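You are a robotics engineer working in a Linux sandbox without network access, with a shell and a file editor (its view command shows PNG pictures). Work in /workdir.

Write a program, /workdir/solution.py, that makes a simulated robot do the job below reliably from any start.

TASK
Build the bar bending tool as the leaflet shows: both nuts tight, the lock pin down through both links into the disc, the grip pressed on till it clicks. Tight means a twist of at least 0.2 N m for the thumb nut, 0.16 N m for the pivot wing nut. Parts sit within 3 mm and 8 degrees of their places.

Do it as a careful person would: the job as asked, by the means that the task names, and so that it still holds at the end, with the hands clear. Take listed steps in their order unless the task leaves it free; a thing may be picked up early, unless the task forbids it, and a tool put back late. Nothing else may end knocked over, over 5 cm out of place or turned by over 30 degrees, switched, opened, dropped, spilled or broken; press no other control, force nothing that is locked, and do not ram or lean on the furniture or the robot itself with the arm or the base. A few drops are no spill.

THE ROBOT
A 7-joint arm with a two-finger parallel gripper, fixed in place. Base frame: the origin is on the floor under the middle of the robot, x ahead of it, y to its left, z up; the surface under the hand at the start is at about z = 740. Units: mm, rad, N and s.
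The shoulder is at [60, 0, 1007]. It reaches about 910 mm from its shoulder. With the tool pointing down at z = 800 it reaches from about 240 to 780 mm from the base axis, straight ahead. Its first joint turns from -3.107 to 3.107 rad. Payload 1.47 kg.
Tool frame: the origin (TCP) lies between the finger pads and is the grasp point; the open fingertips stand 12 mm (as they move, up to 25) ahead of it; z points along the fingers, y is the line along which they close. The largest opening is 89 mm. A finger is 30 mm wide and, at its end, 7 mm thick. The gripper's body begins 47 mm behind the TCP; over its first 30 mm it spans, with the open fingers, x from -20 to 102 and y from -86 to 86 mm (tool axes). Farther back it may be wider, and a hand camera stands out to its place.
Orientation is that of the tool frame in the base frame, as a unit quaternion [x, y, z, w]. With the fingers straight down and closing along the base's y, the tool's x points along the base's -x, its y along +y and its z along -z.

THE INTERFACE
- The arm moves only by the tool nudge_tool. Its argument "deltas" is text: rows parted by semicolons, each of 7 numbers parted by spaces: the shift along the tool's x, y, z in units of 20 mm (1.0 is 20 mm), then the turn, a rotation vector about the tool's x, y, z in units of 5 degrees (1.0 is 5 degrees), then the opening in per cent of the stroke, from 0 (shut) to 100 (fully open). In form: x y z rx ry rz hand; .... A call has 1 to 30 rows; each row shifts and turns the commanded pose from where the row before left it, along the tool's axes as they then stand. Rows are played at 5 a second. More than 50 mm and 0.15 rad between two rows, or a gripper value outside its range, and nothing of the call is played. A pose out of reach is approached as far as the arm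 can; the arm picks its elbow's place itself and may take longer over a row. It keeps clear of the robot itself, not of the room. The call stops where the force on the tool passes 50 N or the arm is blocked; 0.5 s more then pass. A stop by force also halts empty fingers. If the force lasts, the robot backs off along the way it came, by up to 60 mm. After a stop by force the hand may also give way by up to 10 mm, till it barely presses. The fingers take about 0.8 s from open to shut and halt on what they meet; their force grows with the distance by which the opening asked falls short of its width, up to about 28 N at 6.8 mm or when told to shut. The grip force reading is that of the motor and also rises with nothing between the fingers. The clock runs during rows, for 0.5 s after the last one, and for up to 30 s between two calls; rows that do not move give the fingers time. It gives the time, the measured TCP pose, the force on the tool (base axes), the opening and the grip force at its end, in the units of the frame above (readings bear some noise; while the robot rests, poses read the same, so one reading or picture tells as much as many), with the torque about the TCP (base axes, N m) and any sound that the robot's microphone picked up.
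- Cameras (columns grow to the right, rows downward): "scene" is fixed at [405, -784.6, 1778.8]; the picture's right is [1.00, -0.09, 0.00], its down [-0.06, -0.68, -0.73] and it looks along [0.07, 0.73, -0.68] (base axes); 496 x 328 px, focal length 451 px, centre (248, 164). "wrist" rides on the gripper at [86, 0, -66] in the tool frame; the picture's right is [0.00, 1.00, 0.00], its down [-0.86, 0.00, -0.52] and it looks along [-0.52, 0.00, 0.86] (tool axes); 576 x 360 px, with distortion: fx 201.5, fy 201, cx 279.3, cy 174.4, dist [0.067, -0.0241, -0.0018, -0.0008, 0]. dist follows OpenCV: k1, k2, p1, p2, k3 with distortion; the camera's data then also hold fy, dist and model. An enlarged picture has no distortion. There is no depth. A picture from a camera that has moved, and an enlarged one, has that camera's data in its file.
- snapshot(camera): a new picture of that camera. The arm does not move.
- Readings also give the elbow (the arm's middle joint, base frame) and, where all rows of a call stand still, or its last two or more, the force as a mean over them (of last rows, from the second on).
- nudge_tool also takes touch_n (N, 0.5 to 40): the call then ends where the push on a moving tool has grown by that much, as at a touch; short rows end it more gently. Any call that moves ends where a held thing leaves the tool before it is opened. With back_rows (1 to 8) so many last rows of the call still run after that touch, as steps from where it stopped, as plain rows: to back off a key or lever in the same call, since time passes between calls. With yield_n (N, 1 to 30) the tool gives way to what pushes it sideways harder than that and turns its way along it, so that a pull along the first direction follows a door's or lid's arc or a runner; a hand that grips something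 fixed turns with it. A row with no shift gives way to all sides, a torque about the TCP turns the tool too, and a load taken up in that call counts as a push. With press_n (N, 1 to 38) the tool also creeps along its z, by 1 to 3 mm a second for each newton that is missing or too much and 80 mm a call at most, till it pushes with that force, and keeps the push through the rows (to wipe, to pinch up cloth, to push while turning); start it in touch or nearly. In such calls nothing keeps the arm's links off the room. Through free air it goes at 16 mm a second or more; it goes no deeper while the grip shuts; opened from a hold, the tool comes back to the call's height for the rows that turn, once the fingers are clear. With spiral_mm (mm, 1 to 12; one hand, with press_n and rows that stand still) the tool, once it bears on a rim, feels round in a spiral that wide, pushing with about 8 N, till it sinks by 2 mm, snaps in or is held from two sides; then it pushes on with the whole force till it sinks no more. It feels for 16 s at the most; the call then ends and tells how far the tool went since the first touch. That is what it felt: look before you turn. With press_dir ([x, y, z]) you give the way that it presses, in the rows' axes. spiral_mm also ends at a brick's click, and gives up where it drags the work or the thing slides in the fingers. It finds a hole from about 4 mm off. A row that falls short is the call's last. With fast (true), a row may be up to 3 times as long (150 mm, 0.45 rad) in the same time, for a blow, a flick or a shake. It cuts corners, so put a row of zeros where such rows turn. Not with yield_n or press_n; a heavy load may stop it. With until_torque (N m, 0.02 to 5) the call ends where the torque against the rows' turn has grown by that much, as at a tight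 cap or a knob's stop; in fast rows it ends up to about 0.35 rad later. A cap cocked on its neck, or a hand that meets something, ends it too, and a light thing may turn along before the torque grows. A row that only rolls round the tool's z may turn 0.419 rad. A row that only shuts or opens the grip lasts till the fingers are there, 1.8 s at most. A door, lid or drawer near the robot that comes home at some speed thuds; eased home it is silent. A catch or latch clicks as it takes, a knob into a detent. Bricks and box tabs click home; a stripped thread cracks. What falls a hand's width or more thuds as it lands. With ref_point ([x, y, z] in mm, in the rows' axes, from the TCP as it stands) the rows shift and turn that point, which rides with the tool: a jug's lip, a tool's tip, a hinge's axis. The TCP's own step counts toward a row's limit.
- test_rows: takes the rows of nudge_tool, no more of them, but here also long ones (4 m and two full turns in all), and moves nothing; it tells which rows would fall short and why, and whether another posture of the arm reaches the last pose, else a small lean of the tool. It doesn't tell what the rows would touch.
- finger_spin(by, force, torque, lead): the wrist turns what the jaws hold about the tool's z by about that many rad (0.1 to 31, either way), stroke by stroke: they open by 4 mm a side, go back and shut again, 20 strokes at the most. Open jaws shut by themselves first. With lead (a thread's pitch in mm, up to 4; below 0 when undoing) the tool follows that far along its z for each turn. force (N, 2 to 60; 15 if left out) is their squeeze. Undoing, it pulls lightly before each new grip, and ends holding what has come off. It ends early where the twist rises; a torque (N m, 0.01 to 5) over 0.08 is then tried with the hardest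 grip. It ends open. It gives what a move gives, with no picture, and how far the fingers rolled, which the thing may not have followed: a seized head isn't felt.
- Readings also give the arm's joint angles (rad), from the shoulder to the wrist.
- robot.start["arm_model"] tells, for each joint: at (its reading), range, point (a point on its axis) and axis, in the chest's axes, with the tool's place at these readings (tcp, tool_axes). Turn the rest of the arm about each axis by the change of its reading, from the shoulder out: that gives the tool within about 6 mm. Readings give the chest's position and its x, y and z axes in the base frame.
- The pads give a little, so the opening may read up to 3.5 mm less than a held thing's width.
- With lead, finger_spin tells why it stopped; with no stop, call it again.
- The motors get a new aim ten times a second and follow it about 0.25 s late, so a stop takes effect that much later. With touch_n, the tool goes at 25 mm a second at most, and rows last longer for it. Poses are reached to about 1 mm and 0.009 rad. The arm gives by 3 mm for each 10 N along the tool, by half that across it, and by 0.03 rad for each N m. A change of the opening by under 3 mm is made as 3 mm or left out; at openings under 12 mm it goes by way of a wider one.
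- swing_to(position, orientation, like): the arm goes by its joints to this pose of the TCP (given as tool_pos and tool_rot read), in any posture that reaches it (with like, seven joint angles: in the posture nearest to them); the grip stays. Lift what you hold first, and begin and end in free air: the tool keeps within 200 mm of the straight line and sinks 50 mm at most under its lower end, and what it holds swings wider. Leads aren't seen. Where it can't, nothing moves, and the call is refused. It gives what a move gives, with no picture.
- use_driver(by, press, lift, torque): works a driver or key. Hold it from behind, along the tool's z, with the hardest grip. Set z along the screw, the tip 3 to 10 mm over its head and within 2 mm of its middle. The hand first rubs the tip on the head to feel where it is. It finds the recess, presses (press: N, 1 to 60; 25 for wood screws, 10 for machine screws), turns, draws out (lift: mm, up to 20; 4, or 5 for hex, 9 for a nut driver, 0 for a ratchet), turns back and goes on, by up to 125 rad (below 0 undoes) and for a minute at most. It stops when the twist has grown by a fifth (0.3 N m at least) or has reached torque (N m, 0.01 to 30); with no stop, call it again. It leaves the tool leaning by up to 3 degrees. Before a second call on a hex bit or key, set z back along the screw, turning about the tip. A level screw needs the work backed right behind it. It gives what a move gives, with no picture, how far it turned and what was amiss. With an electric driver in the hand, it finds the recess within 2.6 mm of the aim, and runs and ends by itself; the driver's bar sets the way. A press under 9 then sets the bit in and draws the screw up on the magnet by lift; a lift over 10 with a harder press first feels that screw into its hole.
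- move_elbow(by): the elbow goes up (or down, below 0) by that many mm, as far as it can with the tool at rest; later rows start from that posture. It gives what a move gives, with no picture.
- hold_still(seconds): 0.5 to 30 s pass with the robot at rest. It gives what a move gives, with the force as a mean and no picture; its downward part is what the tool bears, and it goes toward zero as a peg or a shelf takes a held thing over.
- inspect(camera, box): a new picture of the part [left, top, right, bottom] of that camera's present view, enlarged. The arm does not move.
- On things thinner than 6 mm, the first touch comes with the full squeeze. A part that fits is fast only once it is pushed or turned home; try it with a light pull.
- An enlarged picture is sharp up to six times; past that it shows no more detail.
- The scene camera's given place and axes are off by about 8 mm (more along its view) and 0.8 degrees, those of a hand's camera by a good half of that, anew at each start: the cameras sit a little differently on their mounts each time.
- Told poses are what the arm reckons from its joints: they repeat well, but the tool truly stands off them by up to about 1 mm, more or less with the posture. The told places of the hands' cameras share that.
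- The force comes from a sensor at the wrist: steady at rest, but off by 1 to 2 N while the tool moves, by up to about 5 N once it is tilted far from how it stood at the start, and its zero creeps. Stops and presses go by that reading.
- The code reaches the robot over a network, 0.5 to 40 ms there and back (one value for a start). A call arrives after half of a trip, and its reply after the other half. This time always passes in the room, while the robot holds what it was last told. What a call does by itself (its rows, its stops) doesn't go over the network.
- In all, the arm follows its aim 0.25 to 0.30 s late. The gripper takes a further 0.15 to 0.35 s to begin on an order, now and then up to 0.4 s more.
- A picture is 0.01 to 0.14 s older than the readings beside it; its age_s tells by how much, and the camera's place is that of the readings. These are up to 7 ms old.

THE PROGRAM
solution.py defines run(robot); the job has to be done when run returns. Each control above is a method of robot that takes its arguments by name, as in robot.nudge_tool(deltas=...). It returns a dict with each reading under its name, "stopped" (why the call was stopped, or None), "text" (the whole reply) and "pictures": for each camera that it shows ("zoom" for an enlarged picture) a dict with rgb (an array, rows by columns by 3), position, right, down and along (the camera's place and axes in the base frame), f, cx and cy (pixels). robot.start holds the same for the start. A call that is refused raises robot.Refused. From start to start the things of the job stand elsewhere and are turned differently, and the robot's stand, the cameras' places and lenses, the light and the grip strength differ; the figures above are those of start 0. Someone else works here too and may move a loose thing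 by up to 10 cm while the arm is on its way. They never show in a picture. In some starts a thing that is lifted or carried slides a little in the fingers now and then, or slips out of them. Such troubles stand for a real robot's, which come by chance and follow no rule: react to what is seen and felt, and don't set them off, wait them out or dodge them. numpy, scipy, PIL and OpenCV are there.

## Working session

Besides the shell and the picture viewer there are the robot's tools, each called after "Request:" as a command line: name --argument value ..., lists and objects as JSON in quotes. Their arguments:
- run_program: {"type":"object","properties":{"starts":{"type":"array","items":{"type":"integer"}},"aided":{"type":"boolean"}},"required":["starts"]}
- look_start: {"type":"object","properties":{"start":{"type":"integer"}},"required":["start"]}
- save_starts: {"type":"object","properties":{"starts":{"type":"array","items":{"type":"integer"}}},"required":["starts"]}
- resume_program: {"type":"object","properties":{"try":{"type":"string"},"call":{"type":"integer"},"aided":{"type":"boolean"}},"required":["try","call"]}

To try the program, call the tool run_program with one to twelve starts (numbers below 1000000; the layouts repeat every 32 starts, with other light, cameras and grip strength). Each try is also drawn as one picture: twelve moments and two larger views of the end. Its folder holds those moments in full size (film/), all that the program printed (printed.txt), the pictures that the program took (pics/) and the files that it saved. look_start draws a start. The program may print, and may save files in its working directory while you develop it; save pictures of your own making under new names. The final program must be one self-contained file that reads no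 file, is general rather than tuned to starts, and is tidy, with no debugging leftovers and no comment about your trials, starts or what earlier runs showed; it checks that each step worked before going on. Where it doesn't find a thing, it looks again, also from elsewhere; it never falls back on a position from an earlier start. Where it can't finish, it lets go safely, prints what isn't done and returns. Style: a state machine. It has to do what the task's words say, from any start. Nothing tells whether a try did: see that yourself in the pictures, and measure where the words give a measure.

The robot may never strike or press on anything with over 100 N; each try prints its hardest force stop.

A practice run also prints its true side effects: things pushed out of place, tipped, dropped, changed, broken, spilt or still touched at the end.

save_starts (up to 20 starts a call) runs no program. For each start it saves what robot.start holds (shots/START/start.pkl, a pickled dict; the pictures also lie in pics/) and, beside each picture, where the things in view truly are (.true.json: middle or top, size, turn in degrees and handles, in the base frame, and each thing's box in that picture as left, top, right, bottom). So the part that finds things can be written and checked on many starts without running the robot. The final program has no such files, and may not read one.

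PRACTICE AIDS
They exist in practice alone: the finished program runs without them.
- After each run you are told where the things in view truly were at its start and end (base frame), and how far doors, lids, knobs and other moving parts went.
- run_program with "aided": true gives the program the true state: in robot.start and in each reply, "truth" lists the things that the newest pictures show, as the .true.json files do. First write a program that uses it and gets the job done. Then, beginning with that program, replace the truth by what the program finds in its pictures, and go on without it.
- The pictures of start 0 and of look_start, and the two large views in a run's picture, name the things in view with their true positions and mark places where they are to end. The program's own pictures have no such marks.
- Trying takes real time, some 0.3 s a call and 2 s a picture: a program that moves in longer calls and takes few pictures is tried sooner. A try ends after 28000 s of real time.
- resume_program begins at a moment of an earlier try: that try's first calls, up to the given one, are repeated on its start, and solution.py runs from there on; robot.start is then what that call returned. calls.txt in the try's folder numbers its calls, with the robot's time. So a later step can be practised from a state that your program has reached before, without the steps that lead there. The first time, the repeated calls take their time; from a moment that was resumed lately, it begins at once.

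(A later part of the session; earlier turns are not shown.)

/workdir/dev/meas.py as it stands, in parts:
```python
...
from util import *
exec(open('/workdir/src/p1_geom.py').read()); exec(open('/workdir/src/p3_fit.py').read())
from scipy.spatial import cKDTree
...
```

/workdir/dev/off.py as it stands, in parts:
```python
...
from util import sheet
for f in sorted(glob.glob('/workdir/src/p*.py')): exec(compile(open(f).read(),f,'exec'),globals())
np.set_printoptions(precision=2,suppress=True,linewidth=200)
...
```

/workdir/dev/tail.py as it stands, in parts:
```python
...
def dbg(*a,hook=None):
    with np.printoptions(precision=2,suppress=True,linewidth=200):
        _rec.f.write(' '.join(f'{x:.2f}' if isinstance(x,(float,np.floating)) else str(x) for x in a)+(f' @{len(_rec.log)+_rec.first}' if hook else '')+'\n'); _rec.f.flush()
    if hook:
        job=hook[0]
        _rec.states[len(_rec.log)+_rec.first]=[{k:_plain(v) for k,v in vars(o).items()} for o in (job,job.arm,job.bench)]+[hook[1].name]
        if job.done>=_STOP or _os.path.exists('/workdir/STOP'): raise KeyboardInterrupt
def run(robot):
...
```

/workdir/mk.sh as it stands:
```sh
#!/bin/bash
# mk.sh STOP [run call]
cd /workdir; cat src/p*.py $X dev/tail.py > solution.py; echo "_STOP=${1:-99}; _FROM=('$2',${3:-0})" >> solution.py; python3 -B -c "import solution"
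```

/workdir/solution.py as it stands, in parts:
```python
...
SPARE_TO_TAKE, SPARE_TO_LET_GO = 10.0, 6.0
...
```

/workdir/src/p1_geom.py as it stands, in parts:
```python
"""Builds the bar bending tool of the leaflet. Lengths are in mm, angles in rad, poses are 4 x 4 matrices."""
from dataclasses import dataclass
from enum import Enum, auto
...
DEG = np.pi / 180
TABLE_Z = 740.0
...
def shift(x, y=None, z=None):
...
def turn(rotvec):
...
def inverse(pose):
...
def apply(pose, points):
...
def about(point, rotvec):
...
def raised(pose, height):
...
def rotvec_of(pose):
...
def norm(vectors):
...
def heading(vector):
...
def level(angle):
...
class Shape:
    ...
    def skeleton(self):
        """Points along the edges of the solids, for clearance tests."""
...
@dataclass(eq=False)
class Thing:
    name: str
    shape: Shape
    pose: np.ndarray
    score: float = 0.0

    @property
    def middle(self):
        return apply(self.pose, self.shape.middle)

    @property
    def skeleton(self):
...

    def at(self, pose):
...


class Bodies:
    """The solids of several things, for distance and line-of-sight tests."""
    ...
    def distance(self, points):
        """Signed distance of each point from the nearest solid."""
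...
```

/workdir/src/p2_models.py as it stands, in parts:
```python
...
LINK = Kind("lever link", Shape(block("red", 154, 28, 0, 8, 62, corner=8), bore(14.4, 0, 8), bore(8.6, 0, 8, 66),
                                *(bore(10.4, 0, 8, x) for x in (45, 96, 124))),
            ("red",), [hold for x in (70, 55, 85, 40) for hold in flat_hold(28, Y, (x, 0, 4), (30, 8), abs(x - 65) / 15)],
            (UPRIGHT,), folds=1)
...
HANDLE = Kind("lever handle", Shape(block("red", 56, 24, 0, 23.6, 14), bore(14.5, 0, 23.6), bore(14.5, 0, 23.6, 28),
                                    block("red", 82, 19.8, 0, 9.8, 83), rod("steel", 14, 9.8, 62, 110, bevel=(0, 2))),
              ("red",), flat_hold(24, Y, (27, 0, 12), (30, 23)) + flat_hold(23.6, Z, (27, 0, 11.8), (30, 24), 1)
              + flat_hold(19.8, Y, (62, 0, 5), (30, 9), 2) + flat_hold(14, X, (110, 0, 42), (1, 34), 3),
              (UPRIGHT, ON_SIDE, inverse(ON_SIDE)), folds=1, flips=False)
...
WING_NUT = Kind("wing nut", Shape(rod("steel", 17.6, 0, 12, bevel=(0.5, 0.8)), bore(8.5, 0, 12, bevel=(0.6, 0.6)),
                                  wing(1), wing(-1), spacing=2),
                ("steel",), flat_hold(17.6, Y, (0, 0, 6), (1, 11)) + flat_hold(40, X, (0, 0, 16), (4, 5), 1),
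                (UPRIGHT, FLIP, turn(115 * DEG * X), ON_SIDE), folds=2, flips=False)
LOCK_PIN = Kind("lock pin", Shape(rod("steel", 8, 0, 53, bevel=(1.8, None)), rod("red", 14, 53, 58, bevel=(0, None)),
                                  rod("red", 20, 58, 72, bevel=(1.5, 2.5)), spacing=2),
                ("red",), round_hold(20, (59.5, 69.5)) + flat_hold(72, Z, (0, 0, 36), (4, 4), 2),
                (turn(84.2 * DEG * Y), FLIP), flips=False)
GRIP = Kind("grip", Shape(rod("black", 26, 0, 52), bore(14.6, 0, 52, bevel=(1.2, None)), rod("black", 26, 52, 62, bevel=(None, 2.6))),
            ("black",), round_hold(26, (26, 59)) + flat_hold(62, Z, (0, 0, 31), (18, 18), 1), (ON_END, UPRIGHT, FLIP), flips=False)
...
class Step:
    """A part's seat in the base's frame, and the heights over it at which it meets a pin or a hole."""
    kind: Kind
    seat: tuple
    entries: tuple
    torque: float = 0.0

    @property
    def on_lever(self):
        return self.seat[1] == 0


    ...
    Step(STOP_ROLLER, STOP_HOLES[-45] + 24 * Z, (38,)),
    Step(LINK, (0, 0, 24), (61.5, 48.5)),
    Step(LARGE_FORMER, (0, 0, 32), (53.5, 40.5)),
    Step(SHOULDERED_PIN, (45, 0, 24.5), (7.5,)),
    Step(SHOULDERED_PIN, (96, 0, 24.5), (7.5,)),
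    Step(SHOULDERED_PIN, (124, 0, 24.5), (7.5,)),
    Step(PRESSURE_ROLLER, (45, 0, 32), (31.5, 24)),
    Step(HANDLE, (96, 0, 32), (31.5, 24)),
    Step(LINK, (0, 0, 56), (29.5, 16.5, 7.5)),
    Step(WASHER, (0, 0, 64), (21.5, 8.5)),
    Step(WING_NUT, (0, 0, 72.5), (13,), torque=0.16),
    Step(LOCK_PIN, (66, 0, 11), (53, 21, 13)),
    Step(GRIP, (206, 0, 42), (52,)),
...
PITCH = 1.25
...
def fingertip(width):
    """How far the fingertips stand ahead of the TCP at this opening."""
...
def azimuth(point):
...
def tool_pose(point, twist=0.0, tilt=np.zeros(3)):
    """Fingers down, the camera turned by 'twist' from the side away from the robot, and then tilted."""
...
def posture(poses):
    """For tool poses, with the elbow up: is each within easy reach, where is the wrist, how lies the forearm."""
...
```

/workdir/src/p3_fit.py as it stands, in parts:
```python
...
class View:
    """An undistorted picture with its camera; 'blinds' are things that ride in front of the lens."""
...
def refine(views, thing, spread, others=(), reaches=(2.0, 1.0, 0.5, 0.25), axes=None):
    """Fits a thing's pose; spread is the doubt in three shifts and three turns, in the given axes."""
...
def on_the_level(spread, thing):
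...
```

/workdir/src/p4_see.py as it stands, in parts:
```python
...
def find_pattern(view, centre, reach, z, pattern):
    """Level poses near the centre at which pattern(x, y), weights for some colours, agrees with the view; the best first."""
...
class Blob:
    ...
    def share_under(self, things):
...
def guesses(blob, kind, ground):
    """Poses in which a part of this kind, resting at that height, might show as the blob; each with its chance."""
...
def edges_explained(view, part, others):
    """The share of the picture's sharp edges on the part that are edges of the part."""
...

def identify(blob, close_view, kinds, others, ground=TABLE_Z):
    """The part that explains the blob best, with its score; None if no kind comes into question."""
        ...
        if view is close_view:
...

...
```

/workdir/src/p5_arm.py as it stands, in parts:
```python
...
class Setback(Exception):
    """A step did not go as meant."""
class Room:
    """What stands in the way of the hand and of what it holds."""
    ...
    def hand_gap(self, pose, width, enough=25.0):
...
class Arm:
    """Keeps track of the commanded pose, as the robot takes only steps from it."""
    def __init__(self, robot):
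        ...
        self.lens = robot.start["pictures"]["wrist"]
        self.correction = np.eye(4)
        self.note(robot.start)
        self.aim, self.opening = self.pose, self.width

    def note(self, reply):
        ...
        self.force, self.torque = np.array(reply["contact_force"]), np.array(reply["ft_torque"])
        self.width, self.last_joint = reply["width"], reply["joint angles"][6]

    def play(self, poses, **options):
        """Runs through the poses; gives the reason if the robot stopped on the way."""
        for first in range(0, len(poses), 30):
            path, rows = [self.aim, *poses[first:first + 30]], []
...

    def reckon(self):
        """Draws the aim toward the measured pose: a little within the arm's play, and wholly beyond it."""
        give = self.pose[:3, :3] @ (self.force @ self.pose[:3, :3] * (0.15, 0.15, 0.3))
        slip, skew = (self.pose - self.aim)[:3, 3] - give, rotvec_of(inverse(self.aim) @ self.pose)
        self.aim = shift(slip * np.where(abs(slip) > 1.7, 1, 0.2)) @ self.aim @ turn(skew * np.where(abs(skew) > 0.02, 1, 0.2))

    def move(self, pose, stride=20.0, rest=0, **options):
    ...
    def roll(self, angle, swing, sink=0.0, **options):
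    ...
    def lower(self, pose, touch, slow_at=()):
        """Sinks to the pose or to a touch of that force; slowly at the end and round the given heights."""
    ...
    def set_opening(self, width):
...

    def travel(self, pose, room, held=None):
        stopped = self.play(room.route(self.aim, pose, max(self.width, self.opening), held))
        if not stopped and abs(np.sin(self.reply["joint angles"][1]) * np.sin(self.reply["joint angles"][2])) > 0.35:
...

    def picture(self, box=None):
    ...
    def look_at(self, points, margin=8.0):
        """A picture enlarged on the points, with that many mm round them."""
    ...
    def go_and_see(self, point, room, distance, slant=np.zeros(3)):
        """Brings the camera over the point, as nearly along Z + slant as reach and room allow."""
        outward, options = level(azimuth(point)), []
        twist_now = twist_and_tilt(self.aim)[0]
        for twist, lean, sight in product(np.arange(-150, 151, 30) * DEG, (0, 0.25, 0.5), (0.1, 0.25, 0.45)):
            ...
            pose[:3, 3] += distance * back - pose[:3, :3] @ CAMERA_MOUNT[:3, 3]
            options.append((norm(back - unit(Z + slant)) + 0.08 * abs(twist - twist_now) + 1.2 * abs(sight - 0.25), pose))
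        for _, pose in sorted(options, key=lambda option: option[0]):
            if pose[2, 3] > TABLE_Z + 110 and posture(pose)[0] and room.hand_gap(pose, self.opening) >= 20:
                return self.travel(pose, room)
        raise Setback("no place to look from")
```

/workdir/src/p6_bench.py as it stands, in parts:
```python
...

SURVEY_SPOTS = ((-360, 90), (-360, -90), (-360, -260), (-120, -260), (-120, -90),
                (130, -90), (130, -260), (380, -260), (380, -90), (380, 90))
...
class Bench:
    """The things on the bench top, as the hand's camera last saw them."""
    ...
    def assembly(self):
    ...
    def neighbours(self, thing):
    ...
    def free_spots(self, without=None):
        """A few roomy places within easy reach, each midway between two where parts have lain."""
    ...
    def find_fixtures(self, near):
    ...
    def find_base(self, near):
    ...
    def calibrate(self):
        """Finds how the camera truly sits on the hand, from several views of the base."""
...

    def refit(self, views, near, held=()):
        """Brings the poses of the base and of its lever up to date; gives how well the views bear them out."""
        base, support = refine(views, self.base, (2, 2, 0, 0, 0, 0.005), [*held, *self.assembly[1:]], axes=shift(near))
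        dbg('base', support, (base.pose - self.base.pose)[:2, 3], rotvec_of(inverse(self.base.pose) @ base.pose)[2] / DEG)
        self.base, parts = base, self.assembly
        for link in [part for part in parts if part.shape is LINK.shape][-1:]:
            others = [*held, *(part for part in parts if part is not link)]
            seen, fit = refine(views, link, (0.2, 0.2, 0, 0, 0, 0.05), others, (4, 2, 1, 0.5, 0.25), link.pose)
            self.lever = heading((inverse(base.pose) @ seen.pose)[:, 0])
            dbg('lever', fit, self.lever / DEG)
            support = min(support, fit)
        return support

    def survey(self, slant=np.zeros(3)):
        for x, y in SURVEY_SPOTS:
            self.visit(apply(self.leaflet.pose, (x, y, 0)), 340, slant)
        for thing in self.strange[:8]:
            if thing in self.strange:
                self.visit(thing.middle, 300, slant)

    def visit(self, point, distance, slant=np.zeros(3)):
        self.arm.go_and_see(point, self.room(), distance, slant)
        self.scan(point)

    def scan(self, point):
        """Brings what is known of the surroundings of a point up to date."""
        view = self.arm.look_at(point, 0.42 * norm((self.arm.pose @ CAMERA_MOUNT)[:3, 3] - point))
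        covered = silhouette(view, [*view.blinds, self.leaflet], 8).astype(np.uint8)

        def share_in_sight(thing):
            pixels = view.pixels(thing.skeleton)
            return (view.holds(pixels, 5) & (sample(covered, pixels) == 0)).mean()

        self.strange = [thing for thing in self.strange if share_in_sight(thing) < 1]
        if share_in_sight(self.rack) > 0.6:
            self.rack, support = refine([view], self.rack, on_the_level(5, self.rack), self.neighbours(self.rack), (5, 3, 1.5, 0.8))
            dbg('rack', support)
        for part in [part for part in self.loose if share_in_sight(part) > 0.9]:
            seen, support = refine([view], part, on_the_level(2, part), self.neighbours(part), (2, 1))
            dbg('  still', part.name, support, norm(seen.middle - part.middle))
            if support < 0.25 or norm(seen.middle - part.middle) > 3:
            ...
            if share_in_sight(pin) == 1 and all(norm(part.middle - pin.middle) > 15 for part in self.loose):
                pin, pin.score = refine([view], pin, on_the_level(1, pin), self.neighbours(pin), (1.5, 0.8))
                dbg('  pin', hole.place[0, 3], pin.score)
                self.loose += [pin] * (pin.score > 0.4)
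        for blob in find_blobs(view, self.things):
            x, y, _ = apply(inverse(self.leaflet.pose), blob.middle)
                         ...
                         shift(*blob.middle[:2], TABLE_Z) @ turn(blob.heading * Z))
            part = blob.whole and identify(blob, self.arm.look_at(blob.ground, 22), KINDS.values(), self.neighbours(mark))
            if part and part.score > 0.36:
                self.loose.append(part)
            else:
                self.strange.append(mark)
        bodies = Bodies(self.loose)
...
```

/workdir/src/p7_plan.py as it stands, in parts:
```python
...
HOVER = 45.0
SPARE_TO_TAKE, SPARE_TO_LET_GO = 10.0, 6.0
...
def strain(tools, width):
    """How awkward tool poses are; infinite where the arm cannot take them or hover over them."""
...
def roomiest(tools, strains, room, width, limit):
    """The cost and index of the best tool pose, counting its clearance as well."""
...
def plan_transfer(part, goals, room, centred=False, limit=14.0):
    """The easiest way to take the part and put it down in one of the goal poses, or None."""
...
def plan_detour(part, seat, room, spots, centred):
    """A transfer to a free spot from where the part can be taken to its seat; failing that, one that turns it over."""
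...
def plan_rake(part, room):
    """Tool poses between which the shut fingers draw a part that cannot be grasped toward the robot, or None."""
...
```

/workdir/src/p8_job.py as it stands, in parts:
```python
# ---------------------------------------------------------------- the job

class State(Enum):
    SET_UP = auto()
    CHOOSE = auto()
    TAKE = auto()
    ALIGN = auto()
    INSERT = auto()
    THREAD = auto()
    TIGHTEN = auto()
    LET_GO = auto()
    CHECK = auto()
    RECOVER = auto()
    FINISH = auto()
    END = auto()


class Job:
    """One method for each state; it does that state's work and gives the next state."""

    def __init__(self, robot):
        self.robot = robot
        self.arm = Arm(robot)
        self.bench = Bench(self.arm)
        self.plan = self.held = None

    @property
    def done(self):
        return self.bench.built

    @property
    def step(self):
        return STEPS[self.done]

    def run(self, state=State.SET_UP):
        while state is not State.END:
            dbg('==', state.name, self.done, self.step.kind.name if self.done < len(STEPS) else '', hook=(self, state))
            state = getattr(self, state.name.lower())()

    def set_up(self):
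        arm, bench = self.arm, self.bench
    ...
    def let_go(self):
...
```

```bash
cd /workdir && python3 - <<'E'
def sub(f,a,b,n=1):
    s=open('/workdir/src/'+f).read(); assert a in s,(f,a); open('/workdir/src/'+f,'w').write(s.replace(a,b) if n==0 else s.replace(a,b,n))
def cut(f,a,b,new):
    s=open('/workdir/src/'+f).read(); i=s.index(a); j=s.index(b,i) if b else len(s); open('/workdir/src/'+f,'w').write(s[:i]+new+s[j:])
import inspect
open('/workdir/dev/ed.py','w').write('''def sub(f,a,b,n=1):
    s=open('/workdir/src/'+f).read(); assert a in s,(f,a); open('/workdir/src/'+f,'w').write(s.replace(a,b) if n==0 else s.replace(a,b,n))
def cut(f,a,b,new):
    s=open('/workdir/src/'+f).read(); i=s.index(a); j=s.index(b,i) if b else len(s); open('/workdir/src/'+f,'w').write(s[:i]+new+s[j:])
''')
sub('p1_geom.py','''class Thing:
    name: str
    shape: Shape
    pose: np.ndarray
    score: float = 0.0
''','''class Thing:
    """A shape in its place. One that was seen has a score, the view and the rivals: what else it might be."""
    name: str
    shape: Shape
    pose: np.ndarray
    score: float = 0.0
    views: tuple = ()
    rivals: tuple = ()
''')
cut('p4_see.py','def identify(',None,'''def likeliest(rivals, views, others):
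    """Of parts with their chances, the one that the views bear out best."""
    fitted = []
    for chance, part in rivals:
        part, support = refine(views, part, on_the_level(2, part), others, (2, 1.2, 0.6, 0.35))
        part.score = chance * np.sqrt(support * np.mean([edges_explained(view, part, others) for view in views]))
        fitted.append((chance, part))
    best = max((part for _, part in fitted), key=lambda part: part.score)
    dbg('  ' * (len(views) == 1) + 'seen', best.middle.round(), [f'{p.name}/{p.pose[2, 2]:.0f}/{heading(p.pose[:3, 2]) / DEG:.0f} {p.score:.2f}' for _, p in sorted(fitted, key=lambda p: -p[1].score)[:4]])
    return replace(best, views=tuple(views), rivals=tuple(fitted))


def identify(blob, close_view, kinds, others, ground=TABLE_Z):
    """The part that explains the blob best, with its score; None if no kind comes into question."""
    rough, distinct = [], []
    for chance, part in (guess for kind in kinds if blob.colours & set(kind.colours) for guess in guesses(blob, kind, ground)):
        part, support = refine([blob.view], part, on_the_level(6, part), others, (4, 2, 1))
        rough.append((chance * blob.share_under([part]) ** 2, support, part))
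    for chance, _, part in sorted(rough, key=lambda trial: -trial[0] * trial[1]):
        if not any(part.name == other.name and norm(part.skeleton - other.skeleton).max() < 3 for _, other in distinct):
            distinct.append((chance, part))
    return likeliest(distinct[:6], [close_view], others) if distinct else None


''')
# arm
sub('p5_arm.py','''        self.correction = np.eye(4)
''','''        self.correction, self.clicked = np.eye(4), False
''')
sub('p5_arm.py','''reply["joint angles"][6]
''','''reply["joint angles"][6]
        self.give = self.pose[:3, :3] @ (self.force @ self.pose[:3, :3] * (0.15, 0.15, 0.3))
        self.clicked |= "click" in reply["text"]
''')
cut('p5_arm.py','        give = self.pose','        self.aim = shift(slip','''        slip, skew = (self.pose - self.aim)[:3, 3] - self.give, rotvec_of(inverse(self.aim) @ self.pose)
''')
sub('p5_arm.py','''**options)
        self.aim = self.pose
''','''**options)
        self.aim = shift(-self.give) @ self.pose
''')
sub('p5_arm.py','''    def travel(self, pose, room, held=None):
''','''    def rise(self, height):
        """Goes straight up; gives the reason if something holds the hand back."""
        return self.move(raised(self.aim, height), 10, rest=1)

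    def travel(self, pose, room, held=None):
''')
sub('p5_arm.py','''as reach and room allow."""''','''as reach and room allow; False if they do not."""''')
sub('p5_arm.py','''                return self.travel(pose, room)
        raise Setback("no place to look from")''','''                self.travel(pose, room)
                return True
        return False''')
sub('p5_arm.py','''        outward, options = level(azimuth(point)), []
''','''        outward, options, self.opening = level(azimuth(point)), [], 0
''')
sub('p5_arm.py',"1.2 * abs(sight - 0.25)","1.2 * abs(sight - max(0.25, min(norm(slant), 0.45)))")
# bench
cut('p6_bench.py','    def refit(','    def scan(','''    def refit(self, views, near, held=()):
        """Brings the base and its lever up to date round a point; gives how well the views bear them out."""
        base, support = refine(views, self.base, (2, 2, 0, 0, 0, 0.005), [*held, *self.assembly[1:]], axes=shift(near))
        dbg('base', support, (base.pose - self.base.pose)[:2, 3], rotvec_of(inverse(self.base.pose) @ base.pose)[2] / DEG)
        if support < BORNE_OUT:
            return support
        self.base = base
        parts = self.assembly
        guides = [part for part in parts if part.shape in (LINK.shape, HANDLE.shape) and Bodies([part]).distance(near[None]) < 50]
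        for guide in guides[-1:]:
            others, pivot = [*held, *(part for part in parts if part is not guide)], base.pose[:3, 3]
            for swing in sorted(np.arange(-40, 41, 4) * DEG, key=abs):
                start = guide.at(about(pivot, swing * Z) @ guide.pose)
                seen, support = refine(views, start, (0.2, 0.2, 0, 0, 0, 0.05), others, (3, 2, 1, 0.5, 0.25), base.pose)
                dbg('lever', swing / DEG, support, heading((inverse(base.pose) @ seen.pose)[:, 0]) / DEG)
                if support > BORNE_OUT:
                    self.lever = heading((inverse(base.pose) @ seen.pose)[:, 0])
                    break
        return support

    def parts_of(self, kind):
        return [part for part in self.loose if part.name == kind.name]

    def doubtful(self):
        """The parts that were seen least surely, those of which there are too many first."""
        wanted = [step.kind.name for step in STEPS[self.built:]]
        return sorted(self.loose, key=lambda part: part.score - (len(self.parts_of(part)) > wanted.count(part.name)))[:4]

    def survey(self, slant=np.zeros(3), until=lambda: False):
        for x, y in SURVEY_SPOTS:
            if not until():
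                self.visit(apply(self.leaflet.pose, (x, y, 0)), 340, slant)
        for thing in self.strange[:8]:
            if thing in self.strange and not until():
                self.visit(thing.middle, 300, slant)

    def visit(self, point, distance, slant=np.zeros(3)):
        if self.arm.go_and_see(point, self.room(), distance, slant):
            self.scan(point)

    def examine(self, part):
        """Takes a second look at a part, from another side; gives what it proves to be, or None."""
        first = part.views[0]
        side = level(heading(part.pose[:, 2]) if abs(part.pose[2, 2]) < 0.5 else azimuth(part.middle))
        self.arm.go_and_see(part.middle, self.room(), 250, -0.6 * side * np.sign(side @ (first.eye - part.middle)))
        second, others = self.arm.look_at(part.skeleton, 15), self.neighbours(part)
        self.loose.remove(part)
        part = likeliest(part.rivals, [first, second], others)
        dbg('second', refine([second], part, on_the_level(0.5, part), others, (0.6, 0.35))[1])
        if min(part.score, refine([second], part, on_the_level(0.5, part), others, (0.6, 0.35))[1]) < 0.36:
            return None
        self.loose.append(part)
        return part

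''')
sub('p6_bench.py','''                pin, pin.score = refine([view], pin, on_the_level(1, pin), self.neighbours(pin), (1.5, 0.8))
                dbg('  pin', hole.place[0, 3], pin.score)
                self.loose += [pin] * (pin.score > 0.4)
''','''                pin, score = refine([view], pin, on_the_level(1, pin), self.neighbours(pin), (1.5, 0.8))
                dbg('  pin', hole.place[0, 3], score)
                if score > 0.4:
                    pin = likeliest([(1.0, pin)], [self.arm.look_at(pin.skeleton, 15)], self.neighbours(pin))
                    self.loose += [pin] * int(pin.score > 0.45)
        kinds = {step.kind for step in STEPS[self.built:]}
''')
sub('p6_bench.py',"KINDS.values(), self","kinds, self")
sub('p6_bench.py','''                self.loose.append(part)
            else:''','''                self.loose.append(part)
                self.places.append(np.r_[part.middle[:2], TABLE_Z])
            else:''')
sub('p6_bench.py','SURVEY_SPOTS =','BORNE_OUT = 0.42\nSURVEY_SPOTS =')
open('/workdir/src/p8_job.py','w').write('''# ---------------------------------------------------------------- the job

SETBACKS_PER_STEP = 7


class State(Enum):
    SET_UP = auto()
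    CHOOSE = auto()
    SEARCH = auto()
    RAKE = auto()
    TAKE = auto()
    PUT_ASIDE = auto()
    ALIGN = auto()
    INSERT = auto()
    THREAD = auto()
    TIGHTEN = auto()
    PRESS = auto()
    CHECK = auto()
    RECOVER = auto()
    FINISH = auto()
    END = auto()


class Job:
    """One method for each state; it does that state's work and gives the next state."""

    def __init__(self, robot):
        self.robot = robot
        self.arm = Arm(robot)
        self.bench = Bench(self.arm)
        self.part = self.plan = self.held = self.twin = self.last_seen = None
        self.ready, self.setbacks, self.detours = False, 0, 0

    def run(self, state=State.SET_UP):
        while state is not State.END:
            dbg('==', state.name, self.bench.built, self.step.kind.name if self.bench.built < len(STEPS) else '', hook=(self, state))
            try:
                state = getattr(self, state.name.lower())()
            except (Setback, self.robot.Refused) as trouble:
                print(f"{state.name}: {trouble}")
                dbg('!!', state.name, trouble)
                self.setbacks += 1
                if state is State.FINISH:
                    state = State.END
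                else:
                    state = State.RECOVER if self.setbacks <= SETBACKS_PER_STEP else State.FINISH

    # ------------------------------------------------------------ states

    def set_up(self):
        arm, bench = self.arm, self.bench
        arm.opening = 0
        arm.move(raised(arm.aim, max(TABLE_Z + 310 - arm.aim[2, 3], 0)))
        near = find_pattern(View(self.robot.start["pictures"]["scene"]), (400, 0), 700, TABLE_Z + 16, base_pattern)[0][:3, 3]
        bench.find_fixtures(near)
        bench.find_base(near)
        bench.calibrate()
        bench.find_fixtures(near)
        self.ready = True
        bench.survey()
        return State.CHOOSE

    def choose(self):
        """Picks a part for the next step, makes sure of it and plans how to move it."""
        bench, step = self.bench, self.step
        seat, centred = bench.seat(step), step.torque > 0
        parts = bench.parts_of(step.kind)
        if not parts:
            return State.SEARCH

        def promise(part):
            plan = plan_transfer(part, [seat], bench.room(part), centred)
            return 60 * min(part.score, 0.6) - (plan.cost if plan else 15)

        part = max(parts, key=promise) if parts[1:] else parts[0]
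        self.last_seen = part.middle
        self.part = part = bench.examine(part)
        if not part or part.name != step.kind.name:
            raise Setback(f"a second look does not show the {step.kind.name}")
        room = bench.room(part)
        self.plan = plan_transfer(part, [seat], room, centred)
        self.twin = self.plan and inverse(seat) @ self.plan.goal
        if not self.plan:
            self.detours += 1
            if self.detours > 5:
                raise Setback(f"the {part.name} cannot be grasped as its seat needs")
            self.plan = plan_detour(part, seat, room, bench.free_spots(part), centred)
        dbg('plan', self.twin is not None, *([self.plan.cost, self.plan.grasp[:3, 3], self.plan.grasp[:3, 2]] if self.plan else []))
        return State.TAKE if self.plan else State.RAKE

    def search(self):
        """Looks where the part last was, then at doubtful things, then over the whole bench."""
        bench, kind = self.bench, self.step.kind
        slant = 0.35 * level(2.4 * self.setbacks) * (self.setbacks > 1)
        if self.last_seen is not None:
            bench.visit(self.last_seen, 380, slant)
            bench.strange.sort(key=lambda thing: norm(thing.middle - self.last_seen))
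        for thing in bench.strange[:3] + bench.doubtful():
            if not bench.parts_of(kind):
                bench.loose = [part for part in bench.loose if part is not thing]
                bench.visit(thing.middle, 280, slant)
        bench.survey(slant, until=lambda: bench.parts_of(kind))
        if not bench.parts_of(kind):
            raise Setback(f"no {kind.name} was found")
        return State.CHOOSE

    def rake(self):
        arm, bench, room = self.arm, self.bench, self.bench.room(self.part)
        way = plan_rake(self.part, room)
        if not way:
            raise Setback(f"the hand cannot get at the {self.part.name}")
        arm.travel(raised(way[0], HOVER), bench.room())
        self.look_before_taking(self.part)
        stopped = arm.lower(way[0], 5) or arm.move(way[1], 4, touch_n=20)
        arm.rise(HOVER)
        if stopped:
            raise Setback(f"the {self.part.name} does not slide freely")
        return State.SEARCH

    def take(self):
        arm, bench, plan = self.arm, self.bench, self.plan
        arm.opening = plan.width + SPARE_TO_TAKE
        arm.travel(raised(plan.part.pose @ plan.grasp, HOVER), bench.room(self.part))
        part = self.look_before_taking(plan.part)
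        tool = part.pose @ plan.grasp
        arm.lower(tool, 5)
        if arm.pose[2, 3] > tool[2, 3] + 2.5:
            raise Setback(f"the fingers met something beside the {part.name}")
        arm.set_opening(0)
        if not -4 < arm.width - plan.width < 2:
            raise Setback(f"the fingers did not close on the {part.name}")
        self.held = part.at(inverse(arm.pose) @ part.pose)
        arm.rise(HOVER)
        self.see_held()
        return State.PUT_ASIDE if self.twin is None else State.ALIGN

    def put_aside(self):
        arm, goal = self.arm, self.plan.goal
        arm.travel(raised(goal @ inverse(self.held.pose), HOVER), self.bench.room(), self.held)
        self.see_held()
        arm.lower(raised(goal @ inverse(self.held.pose), -2), 4)
        self.last_seen = self.held.at(goal).middle
        self.let_go()
        return State.SEARCH

    def align(self):
        """Brings the part just over its seat and measures both in the same pictures."""
        arm, bench, step, room = self.arm, self.bench, self.step, self.bench.room()
        arm.travel(raised(self.seated_tool, max(step.entries[0] + 14, HOVER)), room, self.held)
        arm.move(raised(self.seated_tool, step.entries[0] + 10), 10, rest=1)
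        view, middle = self.see_held(), self.held.at(bench.seat(step) @ self.twin).middle
        if bench.refit([view, arm.look_at(middle, 70)], middle, [self.held.at(arm.pose @ self.held.pose)]) < BORNE_OUT:
            raise Setback("the base is not as it was")
        if not posture(self.seated_tool)[0] or room.hand_gap(self.seated_tool, arm.width + 3) < -1:
            raise Setback(f"the {step.kind.name} has slid too far in the fingers")
        arm.move(raised(self.seated_tool, step.entries[0] + 3), 10)
        return State.THREAD if step.torque else State.INSERT

    def insert(self):
        """Lowers the part home; a part that has hold of the lever also swings it straight."""
        arm, bench, step = self.arm, self.bench, self.step
        arm.clicked = False
        self.feel_down(step.pause)
        if step.steers and abs(bench.lever) > 0.6 * DEG:
            bench.lever = 0.0
            arm.move(raised(self.seated_tool, step.pause), 1.0, touch_n=20)
        if step.kind is LOCK_PIN:
            self.feel_down(0)
        self.let_go()
        return State.PRESS if step.kind is GRIP else State.CHECK

    def thread(self):
        """Sets the nut lightly on the start of its thread."""
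        arm, step, tool = self.arm, self.step, self.seated_tool
        arm.move(raised(tool, 3), 0.4, touch_n=3)
        dbg('touch', (arm.pose - tool)[:3, 3])
        arm.press(4)
        if arm.pose[2, 3] - tool[2, 3] > step.entries[0] - 2:
            arm.press(6, spiral_mm=3)
        dbg('thread', (arm.pose - tool)[:3, 3])
        if arm.pose[2, 3] - tool[2, 3] > step.entries[0] - 1 or not self.holding:
            raise Setback(f"the {step.kind.name} did not find its stud")
        return State.TIGHTEN

    def tighten(self):
        """Runs the nut down stroke by stroke, and draws it up till the wrist feels the twist."""
        arm, step = self.arm, self.step
        height, self.held = arm.pose[2, 3] - self.seated_tool[2, 3], None
        centred = self.bench.seat(step) @ self.twin @ self.plan.grasp
        stroke, clear = np.pi if step.kind.folds else 5.0, 2 * step.kind.shape.skeleton[:, 0].max() + 9
        arm.set_opening(clear)
        arm.move(raised(centred, height), 5)
        for _ in range(int(75 / stroke)):
            dbg('nut', arm.aim[2, 3] - centred[2, 3])
            arm.set_opening(0)
            if arm.roll(max(2.5 - arm.last_joint, 0), 0.25, until_torque=0.14):
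                for _ in range(12):
                    arm.roll(0.02, 0.1)
                    if abs(arm.torque[2]) > 1.4 * step.torque:
                        dbg('tight', arm.torque[2])
                        self.let_go()
                        return State.CHECK
            arm.set_opening(clear)
            arm.roll(-stroke, 0.4, sink=min(PITCH * stroke / (2 * np.pi), arm.aim[2, 3] - centred[2, 3] - 1.5))
        raise Setback(f"the {step.kind.name} does not get tight")

    def press(self):
        """Pushes the grip home from above with the shut fingers."""
        arm, bench = self.arm, self.bench
        grip, room = Thing(GRIP.name, GRIP.shape, bench.seat(self.step)), bench.room()
        top = apply(grip.pose, GRIP.height * Z)
        tools = np.array([tool_pose(top, twist, lean * np.cross(level(azimuth(top)), Z)) @ shift(-fingertip(0) * Z)
                          for twist, lean in product(np.arange(-150, 151, 30) * DEG, (0, 0.15, 0.3))])
        tool = tools[roomiest(tools, strain(tools, 0), room, 0, np.inf)[1] or 0]
        arm.opening = 0
        arm.travel(raised(tool, self.step.pause + 15), Room([*room.things, grip.at(raised(grip.pose, self.step.pause))]))
        arm.lower(tool, 6)
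        for force in (20, 30, 38, 38):
            if not arm.clicked:
                arm.press(force, rows=12)
                dbg('press', force, arm.clicked, (arm.pose - tool)[:3, 3])
        arm.rise(HOVER)
        if not arm.clicked:
            raise Setback("the grip did not click")
        return State.CHECK

    def check(self):
        """Makes sure by a picture that the part sits in its place."""
        bench, step = self.bench, self.step
        part = Thing(step.kind.name, step.kind.shape, bench.seat(step))
        view = self.arm.look_at(part.skeleton, 10)
        spins = np.arange(0, 180, 15) * DEG if step.kind is WING_NUT else [0]
        seen, support = max((refine([view], part.at(part.pose @ turn(spin * Z)), (1, 1, 3, 0, 0, 0.1), bench.assembly) for spin in spins),
                            key=lambda fit: fit[1])
        dbg('check', support, seen.middle - part.middle, rotvec_of(inverse(part.pose) @ seen.pose)[2] / DEG)
        if support < BORNE_OUT or norm(seen.middle - part.middle) > 2.5:
            self.last_seen = part.middle
            raise Setback(f"the {part.name} is not seen in its place")
        bench.built += 1
        self.setbacks, self.detours, self.last_seen = 0, 0, None
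        return State.CHOOSE if bench.built < len(STEPS) else State.FINISH

    def recover(self):
        """Gets the hand clear and takes the step up again; a part still held is put back at every second setback."""
        arm = self.arm
        if self.held and not self.holding:
            self.last_seen, self.held = np.r_[arm.pose[:2, 3], TABLE_Z], None
        lift = np.clip(TABLE_Z + 190 - arm.aim[2, 3], 0, 75)
        if not self.held or arm.move(raised(arm.aim, lift), 5, touch_n=20):
            self.let_go(lift)
        if not self.ready:
            return State.SET_UP
        if not self.held:
            return State.CHOOSE
        if self.twin is not None and self.setbacks % 2:
            return State.ALIGN
        self.plan.goal, self.twin = self.plan.part.pose, None
        return State.PUT_ASIDE

    def finish(self):
        """Sets down whatever is held, tells what is missing and takes the hand away."""
        missing = [step.kind.name for step in STEPS[self.bench.built:]]
        print(f"Not done: {', '.join(missing)}." if missing else "The bending tool is built.")
        if self.holding:
            self.arm.lower(raised(self.arm.aim, TABLE_Z - self.arm.aim[2, 3]), 5)
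            self.let_go()
        self.arm.rise(np.clip(TABLE_Z + 220 - self.arm.aim[2, 3], 0, 120))
        return State.END

    # ------------------------------------------------------------ what the states share

    @property
    def step(self):
        return STEPS[self.bench.built]

    @property
    def holding(self):
        return self.held is not None and self.arm.width > 3

    @property
    def seated_tool(self):
        """The tool's pose when the held part is in its seat."""
        return self.bench.seat(self.step) @ self.twin @ inverse(self.held.pose)

    def look_before_taking(self, part):
        """The part's exact pose, from just over it; from now on it no longer counts as lying there."""
        others = self.bench.neighbours(self.part)
        self.bench.loose.remove(self.part)
        seen, support = refine([self.arm.look_at(part.skeleton)], part, on_the_level(2, part), others)
        dbg('hover', support, seen.middle - part.middle)
        if support < 0.35:
            raise Setback(f"the {part.name} is not where it was")
        return seen

    def see_held(self):
        """Measures how the part now sits in the fingers; gives the picture."""
        arm = self.arm
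        if not self.holding:
            raise Setback(f"the {self.held.name} slipped out of the fingers")
        part, pads = self.held.at(arm.pose @ self.held.pose), arm.pose @ shift(0, 0, fingertip(arm.width) - 10)
        view = arm.look_at(part.skeleton, 12)

        def fitted(aside, down, pitch):
            start = part.at(raised(pads @ shift(aside * X) @ turn(pitch * Y) @ inverse(pads) @ part.pose, -down))
            return refine([view], start, (2, 1, 2, 0.01, 0.05, 0.01), axes=pads)

        seen, support = fitted(0, 0, 0)
        if support < 0.6:
            dbg('in hand first', support)
            slides = product((0, -4, 4), (0, 4, 8), (0, -0.12, 0.12))
            seen, support = max((fitted(*slide) for slide in slides), key=lambda fit: fit[1])
        dbg('in hand', support, (seen.middle - part.middle) @ arm.pose[:3, :3], rotvec_of(inverse(arm.pose) @ seen.pose @ inverse(self.held.pose)) / DEG)
        if support < 0.35:
            raise Setback(f"the {part.name} is not seen in the fingers")
        self.held = seen.at(inverse(arm.pose) @ seen.pose)
        return view

    def feel_down(self, height):
        """Lowers the held part to that height over its seat, feeling round wherever it catches."""
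        arm, tool, stalls = self.arm, self.seated_tool, 0
        while stalls < 3 and self.holding:
            before = arm.pose[2, 3]
            stopped = arm.lower(raised(tool, height or -1.5), 8, [tool[2, 3] + entry for entry in self.step.entries])
            dbg('insert', bool(stopped), (arm.pose - tool)[:3, 3])
            if arm.pose[2, 3] - tool[2, 3] < height + 1.5:
                return
            if before - arm.pose[2, 3] < 1:
                stalls += 1
                arm.press(12, spiral_mm=3)
                dbg('spiral', (arm.pose - tool)[:3, 3])
        raise Setback(f"the {self.held.name} does not go home")


def run(robot):
    Job(robot).run()
''')
sub('p2_models.py','''at which it meets a pin or a hole."""''','''at which it meets a pin or a hole.

    It is first lowered to 'pause' over the seat; there, one that 'steers' can swing the lever."""''')
sub('p2_models.py','''    torque: float = 0.0
''','''    torque: float = 0.0
    pause: float = 0.0
    steers: bool = False
''')
for a in ("(0, 0, 24), (61.5, 48.5)","(96, 0, 24.5), (7.5,)","(124, 0, 24.5), (7.5,)","(96, 0, 32), (31.5, 24)","(29.5, 16.5, 7.5)"): sub('p2_models.py',a,a+", steers=True")
sub('p2_models.py',"(53, 21, 13)","(53, 21, 13), pause=15.5, steers=True")
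sub('p2_models.py',"(52,))","(52,), pause=20)")
E
sed -i 's/job.done>=_STOP/job.bench.built>=_STOP/' dev/tail.py
cat > dev/x2.py <<'E'
STEPS=STEPS[8:]+STEPS[:8]
E
X=dev/x2.py ./mk.sh 12
```

```text
(no output)
```

Request:
run_program --starts '[3,2]'

```text
start 3: the program ran to its end; ended at 39 s after 23 calls; force stops 0; side effects: none; picture: runs/019_start3/film.png
truly, at the start (base frame, mm): bender base middle [452.0, 42.0, 783.0], turned -88.0 degrees; anvil block middle [456.0, 303.0, 751.0], turned 108.0 degrees; plain stop pin middle [544.0, 433.0, 771.0], turned -93.0 degrees; plain stop pin middle [542.0, 394.0, 771.0], turned -93.0 degrees; stop roller middle [416.0, 231.0, 753.0], turned -176.0 degrees; stop roller middle [380.0, 463.0, 753.0], turned 53.0 degrees; lever link middle [329.0, -371.0, 744.0], turned -158.0 degrees; lever link middle [329.0, -78.0, 744.0], turned -89.0 degrees; large former middle [721.0, 307.0, 752.0], turned -59.0 degrees; shouldered pin middle [713.0, 425.0, 760.0], turned 43.0 degrees; shouldered pin middle [498.0, 491.0, 760.0], turned -65.0 degrees; shouldered pin middle [273.0, 37.0, 760.0], turned 12.0 degrees; pressure roller middle [275.0, 308.0, 752.0], turned -122.0 degrees; lever handle middle [397.0, -229.0, 771.0], turned 41.0 degrees; thrust washer middle [327.0, 446.0, 744.0], turned 106.0 degrees; lock pin middle [436.0, 431.0, 747.0], turned -173.0 degrees
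truly, at the end (base frame, mm): bender base middle [452.0, 42.0, 783.0], turned -88.0 degrees; anvil block middle [456.0, 303.0, 751.0], turned 108.0 degrees; plain stop pin middle [544.0, 433.0, 771.0], turned -93.0 degrees; plain stop pin middle [542.0, 394.0, 771.0], turned -93.0 degrees; stop roller middle [416.0, 231.0, 753.0], turned -176.0 degrees; stop roller middle [380.0, 463.0, 753.0], turned 53.0 degrees; lever link middle [329.0, -371.0, 744.0], turned -158.0 degrees; lever link middle [329.0, -78.0, 744.0], turned -89.0 degrees; large former middle [721.0, 307.0, 752.0], turned -59.0 degrees; shouldered pin middle [713.0, 425.0, 760.0], turned 43.0 degrees; shouldered pin middle [498.0, 491.0, 760.0], turned -65.0 degrees; shouldered pin middle [273.0, 37.0, 760.0], turned 12.0 degrees; pressure roller middle [275.0, 308.0, 752.0], turned -122.0 degrees; lever handle middle [397.0, -229.0, 771.0], turned 41.0 degrees; thrust washer middle [327.0, 446.0, 744.0], turned 106.0 degrees; lock pin middle [436.0, 431.0, 747.0], turned -173.0 degrees
15)], self.neighbours(pin))
  File "solution.py", line 773, in likeliest
    return replace(best, views=tuple(views), rivals=tuple(fitted))
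           ^^^^^^^
NameError: name 'replace' is not defined

start 2: the program ran to its end; ended at 37 s after 23 calls; force stops 0; side effects: none; picture: runs/019_start2/film.png
truly, at the start (base frame, mm): bender base middle [420.0, 284.0, 783.0], turned -43.0 degrees; anvil block middle [37.0, 523.0, 751.0], turned -39.0 degrees; plain stop pin middle [133.0, 575.0, 771.0], turned -51.0 degrees; plain stop pin middle [159.0, 544.0, 771.0], turned -51.0 degrees; stop roller middle [161.0, 440.0, 753.0], turned -94.0 degrees; stop roller middle [235.0, 739.0, 753.0], turned -161.0 degrees; lever link middle [793.0, 146.0, 744.0], turned 80.0 degrees; lever link middle [549.0, 14.0, 744.0], turned -94.0 degrees; large former middle [95.0, 410.0, 752.0], turned -160.0 degrees; shouldered pin middle [41.0, 436.0, 760.0], turned 153.0 degrees; shouldered pin middle [208.0, 403.0, 760.0], turned -87.0 degrees; shouldered pin middle [389.0, 484.0, 760.0], turned 16.0 degrees; pressure roller middle [242.0, 660.0, 752.0], turned -8.0 degrees; lever handle middle [704.0, 234.0, 771.0], turned -159.0 degrees; thrust washer middle [211.0, 343.0, 744.0], turned 59.0 degrees; lock pin middle [227.0, 561.0, 747.0], turned -127.0 degrees
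truly, at the end (base frame, mm): bender base middle [420.0, 284.0, 783.0], turned -43.0 degrees; anvil block middle [37.0, 523.0, 751.0], turned -39.0 degrees; plain stop pin middle [133.0, 575.0, 771.0], turned -51.0 degrees; plain stop pin middle [159.0, 544.0, 771.0], turned -51.0 degrees; stop roller middle [161.0, 440.0, 753.0], turned -94.0 degrees; stop roller middle [235.0, 739.0, 753.0], turned -161.0 degrees; lever link middle [793.0, 146.0, 744.0], turned 80.0 degrees; lever link middle [549.0, 14.0, 744.0], turned -94.0 degrees; large former middle [95.0, 410.0, 752.0], turned -160.0 degrees; shouldered pin middle [41.0, 436.0, 760.0], turned 153.0 degrees; shouldered pin middle [208.0, 403.0, 760.0], turned -87.0 degrees; shouldered pin middle [389.0, 484.0, 760.0], turned 16.0 degrees; pressure roller middle [242.0, 660.0, 752.0], turned -8.0 degrees; lever handle middle [704.0, 234.0, 771.0], turned -159.0 degrees; thrust washer middle [211.0, 343.0, 744.0], turned 59.0 degrees; lock pin middle [227.0, 561.0, 747.0], turned -127.0 degrees
^^^^^^^^^^^^^^^^^^^^^^^^^^^
  File "solution.py", line 773, in likeliest
    return replace(best, views=tuple(views), rivals=tuple(fitted))
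           ^^^^^^^
NameError: name 'replace' is not defined
```

```bash
cd /workdir; cat > tr.sh <<'E'
#!/bin/bash
# tr.sh run : summary lines
grep -v '^  ' /workdir/runs/$1/trace.txt | grep -Ev '^== (TAKE|ALIGN|INSERT|CHECK|THREAD|TIGHTEN)|^rack|^locate' | cut -c1-${2:-170}
E
./tr.sh 019_start3
```

```text
== SET_UP 0 lever link @0
calibrate 0.76 [5.3  2.63 3.45] [-0.35  0.07 -0.17]
Traceback (most recent call last):
NameError: name 'replace' is not defined

real 31.02 cpu 4.54 pics 12
```

```bash
cd /workdir && cat > dev/lint.py <<'E'
import ast,builtins,sys,re
src=open('/workdir/solution.py').read(); t=ast.parse(src)
defined=set(dir(builtins))|{'__file__'}; attrs=set()
for n in ast.walk(t):
    if isinstance(n,(ast.FunctionDef,ast.ClassDef)): defined.add(n.name); attrs.add(n.name)
    elif isinstance(n,ast.Name) and isinstance(n.ctx,ast.Store): defined.add(n.id); attrs.add(n.id)
    elif isinstance(n,ast.arg): defined.add(n.arg)
    elif isinstance(n,ast.alias): defined.add((n.asname or n.name).split('.')[0])
    elif isinstance(n,ast.ExceptHandler) and n.name: defined.add(n.name)
    elif isinstance(n,ast.Attribute) and isinstance(n.ctx,ast.Store): attrs.add(n.attr)
import symtable
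def walk(s,top):
    for y in s.get_symbols():
        if y.is_global() and y.is_referenced() and y.get_name() not in top and y.get_name() not in dir(builtins): print('UNDEF',s.get_name(),y.get_name())
    for c in s.get_children(): walk(c,top)
st=symtable.symtable(src,'s','exec'); walk(st,{y.get_name() for y in st.get_symbols() if y.is_assigned() or y.is_imported() or y.is_namespace()})
for n in ast.walk(t):
    if isinstance(n,ast.Attribute):
        o=ast.unparse(n.value)
        if o in('self','arm','bench','step','plan','self.arm','self.bench','self.step','self.plan','State','room','kind','step.kind','part','view','blob') and n.attr not in attrs: print('ATTR',n.lineno,o,n.attr)
E
sed -i 's/python3 -B -c "import solution"/python3 -B -c "import solution"; python3 dev\/lint.py/' mk.sh
python3 - <<'E'
exec(open('/workdir/dev/ed.py').read())
sub('p1_geom.py','import dataclass','import dataclass, replace')
sub('p8_job.py','''    def feel_down(''','''    def let_go(self, lift=HOVER + 15):
        self.held = None
        if self.arm.opening < self.arm.width - 1:
            self.arm.set_opening(self.arm.width + SPARE_TO_LET_GO)
        self.arm.rise(lift)

    def feel_down(''')
E
X=dev/x2.py ./mk.sh 12
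```

```text
(no output)
```

Request:
run_program --starts '[3,2]'

```text
start 3: the program ran to its end; ended at 413 s after 259 calls; force stops 0; side effects: none; picture: runs/020_start3/film.png
truly, at the start (base frame, mm): bender base middle [452.0, 42.0, 783.0], turned -88.0 degrees; anvil block middle [456.0, 303.0, 751.0], turned 108.0 degrees; plain stop pin middle [544.0, 433.0, 771.0], turned -93.0 degrees; plain stop pin middle [542.0, 394.0, 771.0], turned -93.0 degrees; stop roller middle [416.0, 231.0, 753.0], turned -176.0 degrees; stop roller middle [380.0, 463.0, 753.0], turned 53.0 degrees; lever link middle [329.0, -371.0, 744.0], turned -158.0 degrees; lever link middle [329.0, -78.0, 744.0], turned -89.0 degrees; large former middle [721.0, 307.0, 752.0], turned -59.0 degrees; shouldered pin middle [713.0, 425.0, 760.0], turned 43.0 degrees; shouldered pin middle [498.0, 491.0, 760.0], turned -65.0 degrees; shouldered pin middle [273.0, 37.0, 760.0], turned 12.0 degrees; pressure roller middle [275.0, 308.0, 752.0], turned -122.0 degrees; lever handle middle [397.0, -229.0, 771.0], turned 41.0 degrees; thrust washer middle [327.0, 446.0, 744.0], turned 106.0 degrees; lock pin middle [436.0, 431.0, 747.0], turned -173.0 degrees
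truly, at the end (base frame, mm): bender base middle [452.0, 42.0, 783.0], turned -88.0 degrees; anvil block middle [456.0, 303.0, 751.0], turned 108.0 degrees; stop roller middle [416.0, 231.0, 753.0], turned -176.0 degrees; stop roller middle [380.0, 463.0, 753.0], turned 53.0 degrees; lever link middle [390.0, -134.0, 749.0], turned -117.0 degrees; lever link middle [452.0, 32.0, 768.0], turned -87.0 degrees; large former middle [450.0, 94.0, 784.0], turned -129.0 degrees; shouldered pin middle [455.0, -30.0, 784.0], turned 151.0 degrees; shouldered pin middle [452.0, 50.0, 784.0], turned -17.0 degrees; shouldered pin middle [454.0, -1.0, 784.0], turned -1.0 degrees; pressure roller middle [452.0, 50.0, 784.0], turned -90.0 degrees; lever handle middle [457.0, -57.0, 803.0], turned -87.0 degrees; thrust washer middle [327.0, 446.0, 744.0], turned 106.0 degrees; lock pin middle [436.0, 431.0, 747.0], turned -173.0 degrees; small former middle [358.0, 275.0, 752.0], turned -16.0 degrees; square former middle [384.0, 348.0, 752.0], turned -8.0 degrees
ALIGN: the hand did not get to its place (stopped in row 12: the held thing left the tool; the commanded pose is now the measured one)
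CHOOSE: a second look does not show the lever link
CHOOSE: a second look does not show the lever link
SEARCH: row 1 steps farther than a row can; nothing moved
CHOOSE: a second look does not show the lever link
CHOOSE: a second look does not show the lever link
CHOOSE: a second look does not show the lever link
CHOOSE: a second look does not show the lever link
Not done: lever link, thrust washer, wing nut, lock pin, grip, square former, small former, anvil block, thumb nut, plain stop pin, plain stop pin, stop roller, stop roller.

start 2: the program ran to its end; ended at 743 s after 431 calls; force stops 0; side effects: dbender grip is still touched; picture: runs/020_start2/film.png
truly, at the start (base frame, mm): bender base middle [420.0, 284.0, 783.0], turned -43.0 degrees; anvil block middle [37.0, 523.0, 751.0], turned -39.0 degrees; plain stop pin middle [133.0, 575.0, 771.0], turned -51.0 degrees; plain stop pin middle [159.0, 544.0, 771.0], turned -51.0 degrees; stop roller middle [161.0, 440.0, 753.0], turned -94.0 degrees; stop roller middle [235.0, 739.0, 753.0], turned -161.0 degrees; lever link middle [793.0, 146.0, 744.0], turned 80.0 degrees; lever link middle [549.0, 14.0, 744.0], turned -94.0 degrees; large former middle [95.0, 410.0, 752.0], turned -160.0 degrees; shouldered pin middle [41.0, 436.0, 760.0], turned 153.0 degrees; shouldered pin middle [208.0, 403.0, 760.0], turned -87.0 degrees; shouldered pin middle [389.0, 484.0, 760.0], turned 16.0 degrees; pressure roller middle [242.0, 660.0, 752.0], turned -8.0 degrees; lever handle middle [704.0, 234.0, 771.0], turned -159.0 degrees; thrust washer middle [211.0, 343.0, 744.0], turned 59.0 degrees; lock pin middle [227.0, 561.0, 747.0], turned -127.0 degrees
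truly, at the end (base frame, mm): bender base middle [420.0, 284.0, 783.0], turned -43.0 degrees; anvil block middle [37.0, 523.0, 751.0], turned -39.0 degrees; plain stop pin middle [133.0, 575.0, 771.0], turned -51.0 degrees; plain stop pin middle [159.0, 544.0, 771.0], turned -51.0 degrees; stop roller middle [161.0, 440.0, 753.0], turned -94.0 degrees; stop roller middle [235.0, 739.0, 753.0], turned -161.0 degrees; lever link middle [427.0, 278.0, 800.0], turned -43.0 degrees; lever link middle [427.0, 277.0, 768.0], turned -43.0 degrees; large former middle [382.0, 319.0, 784.0], turned 97.0 degrees; shouldered pin middle [415.0, 289.0, 784.0], turned 20.0 degrees; pressure roller middle [415.0, 289.0, 784.0], turned -27.0 degrees; lever handle middle [492.0, 217.0, 803.0], turned -43.0 degrees; thrust washer middle [381.0, 320.0, 808.0], turned -44.0 degrees; small former middle [136.0, 334.0, 752.0], turned -32.0 degrees; square former middle [47.0, 608.0, 752.0], turned 103.0 degrees; thumb nut middle [244.0, 290.0, 748.0], turned 111.0 degrees
ALIGN: the hand did not get to its place (stopped in row 16: the held thing left the tool; the commanded pose is now the measured one)
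TAKE: the grip is not seen in the fingers
ALIGN: the base is not as it was
PUT_ASIDE: the grip is not seen in the fingers
TAKE: the fingers did not close on the grip
TAKE: the fingers did not close on the grip
TAKE: the fingers did not close on the grip
TAKE: the fingers did not close on the grip
TAKE: the fingers did not close on the grip
Not done: grip, square former, small former, anvil block, thumb nut, plain stop pin, plain stop pin, stop roller, stop roller.
```

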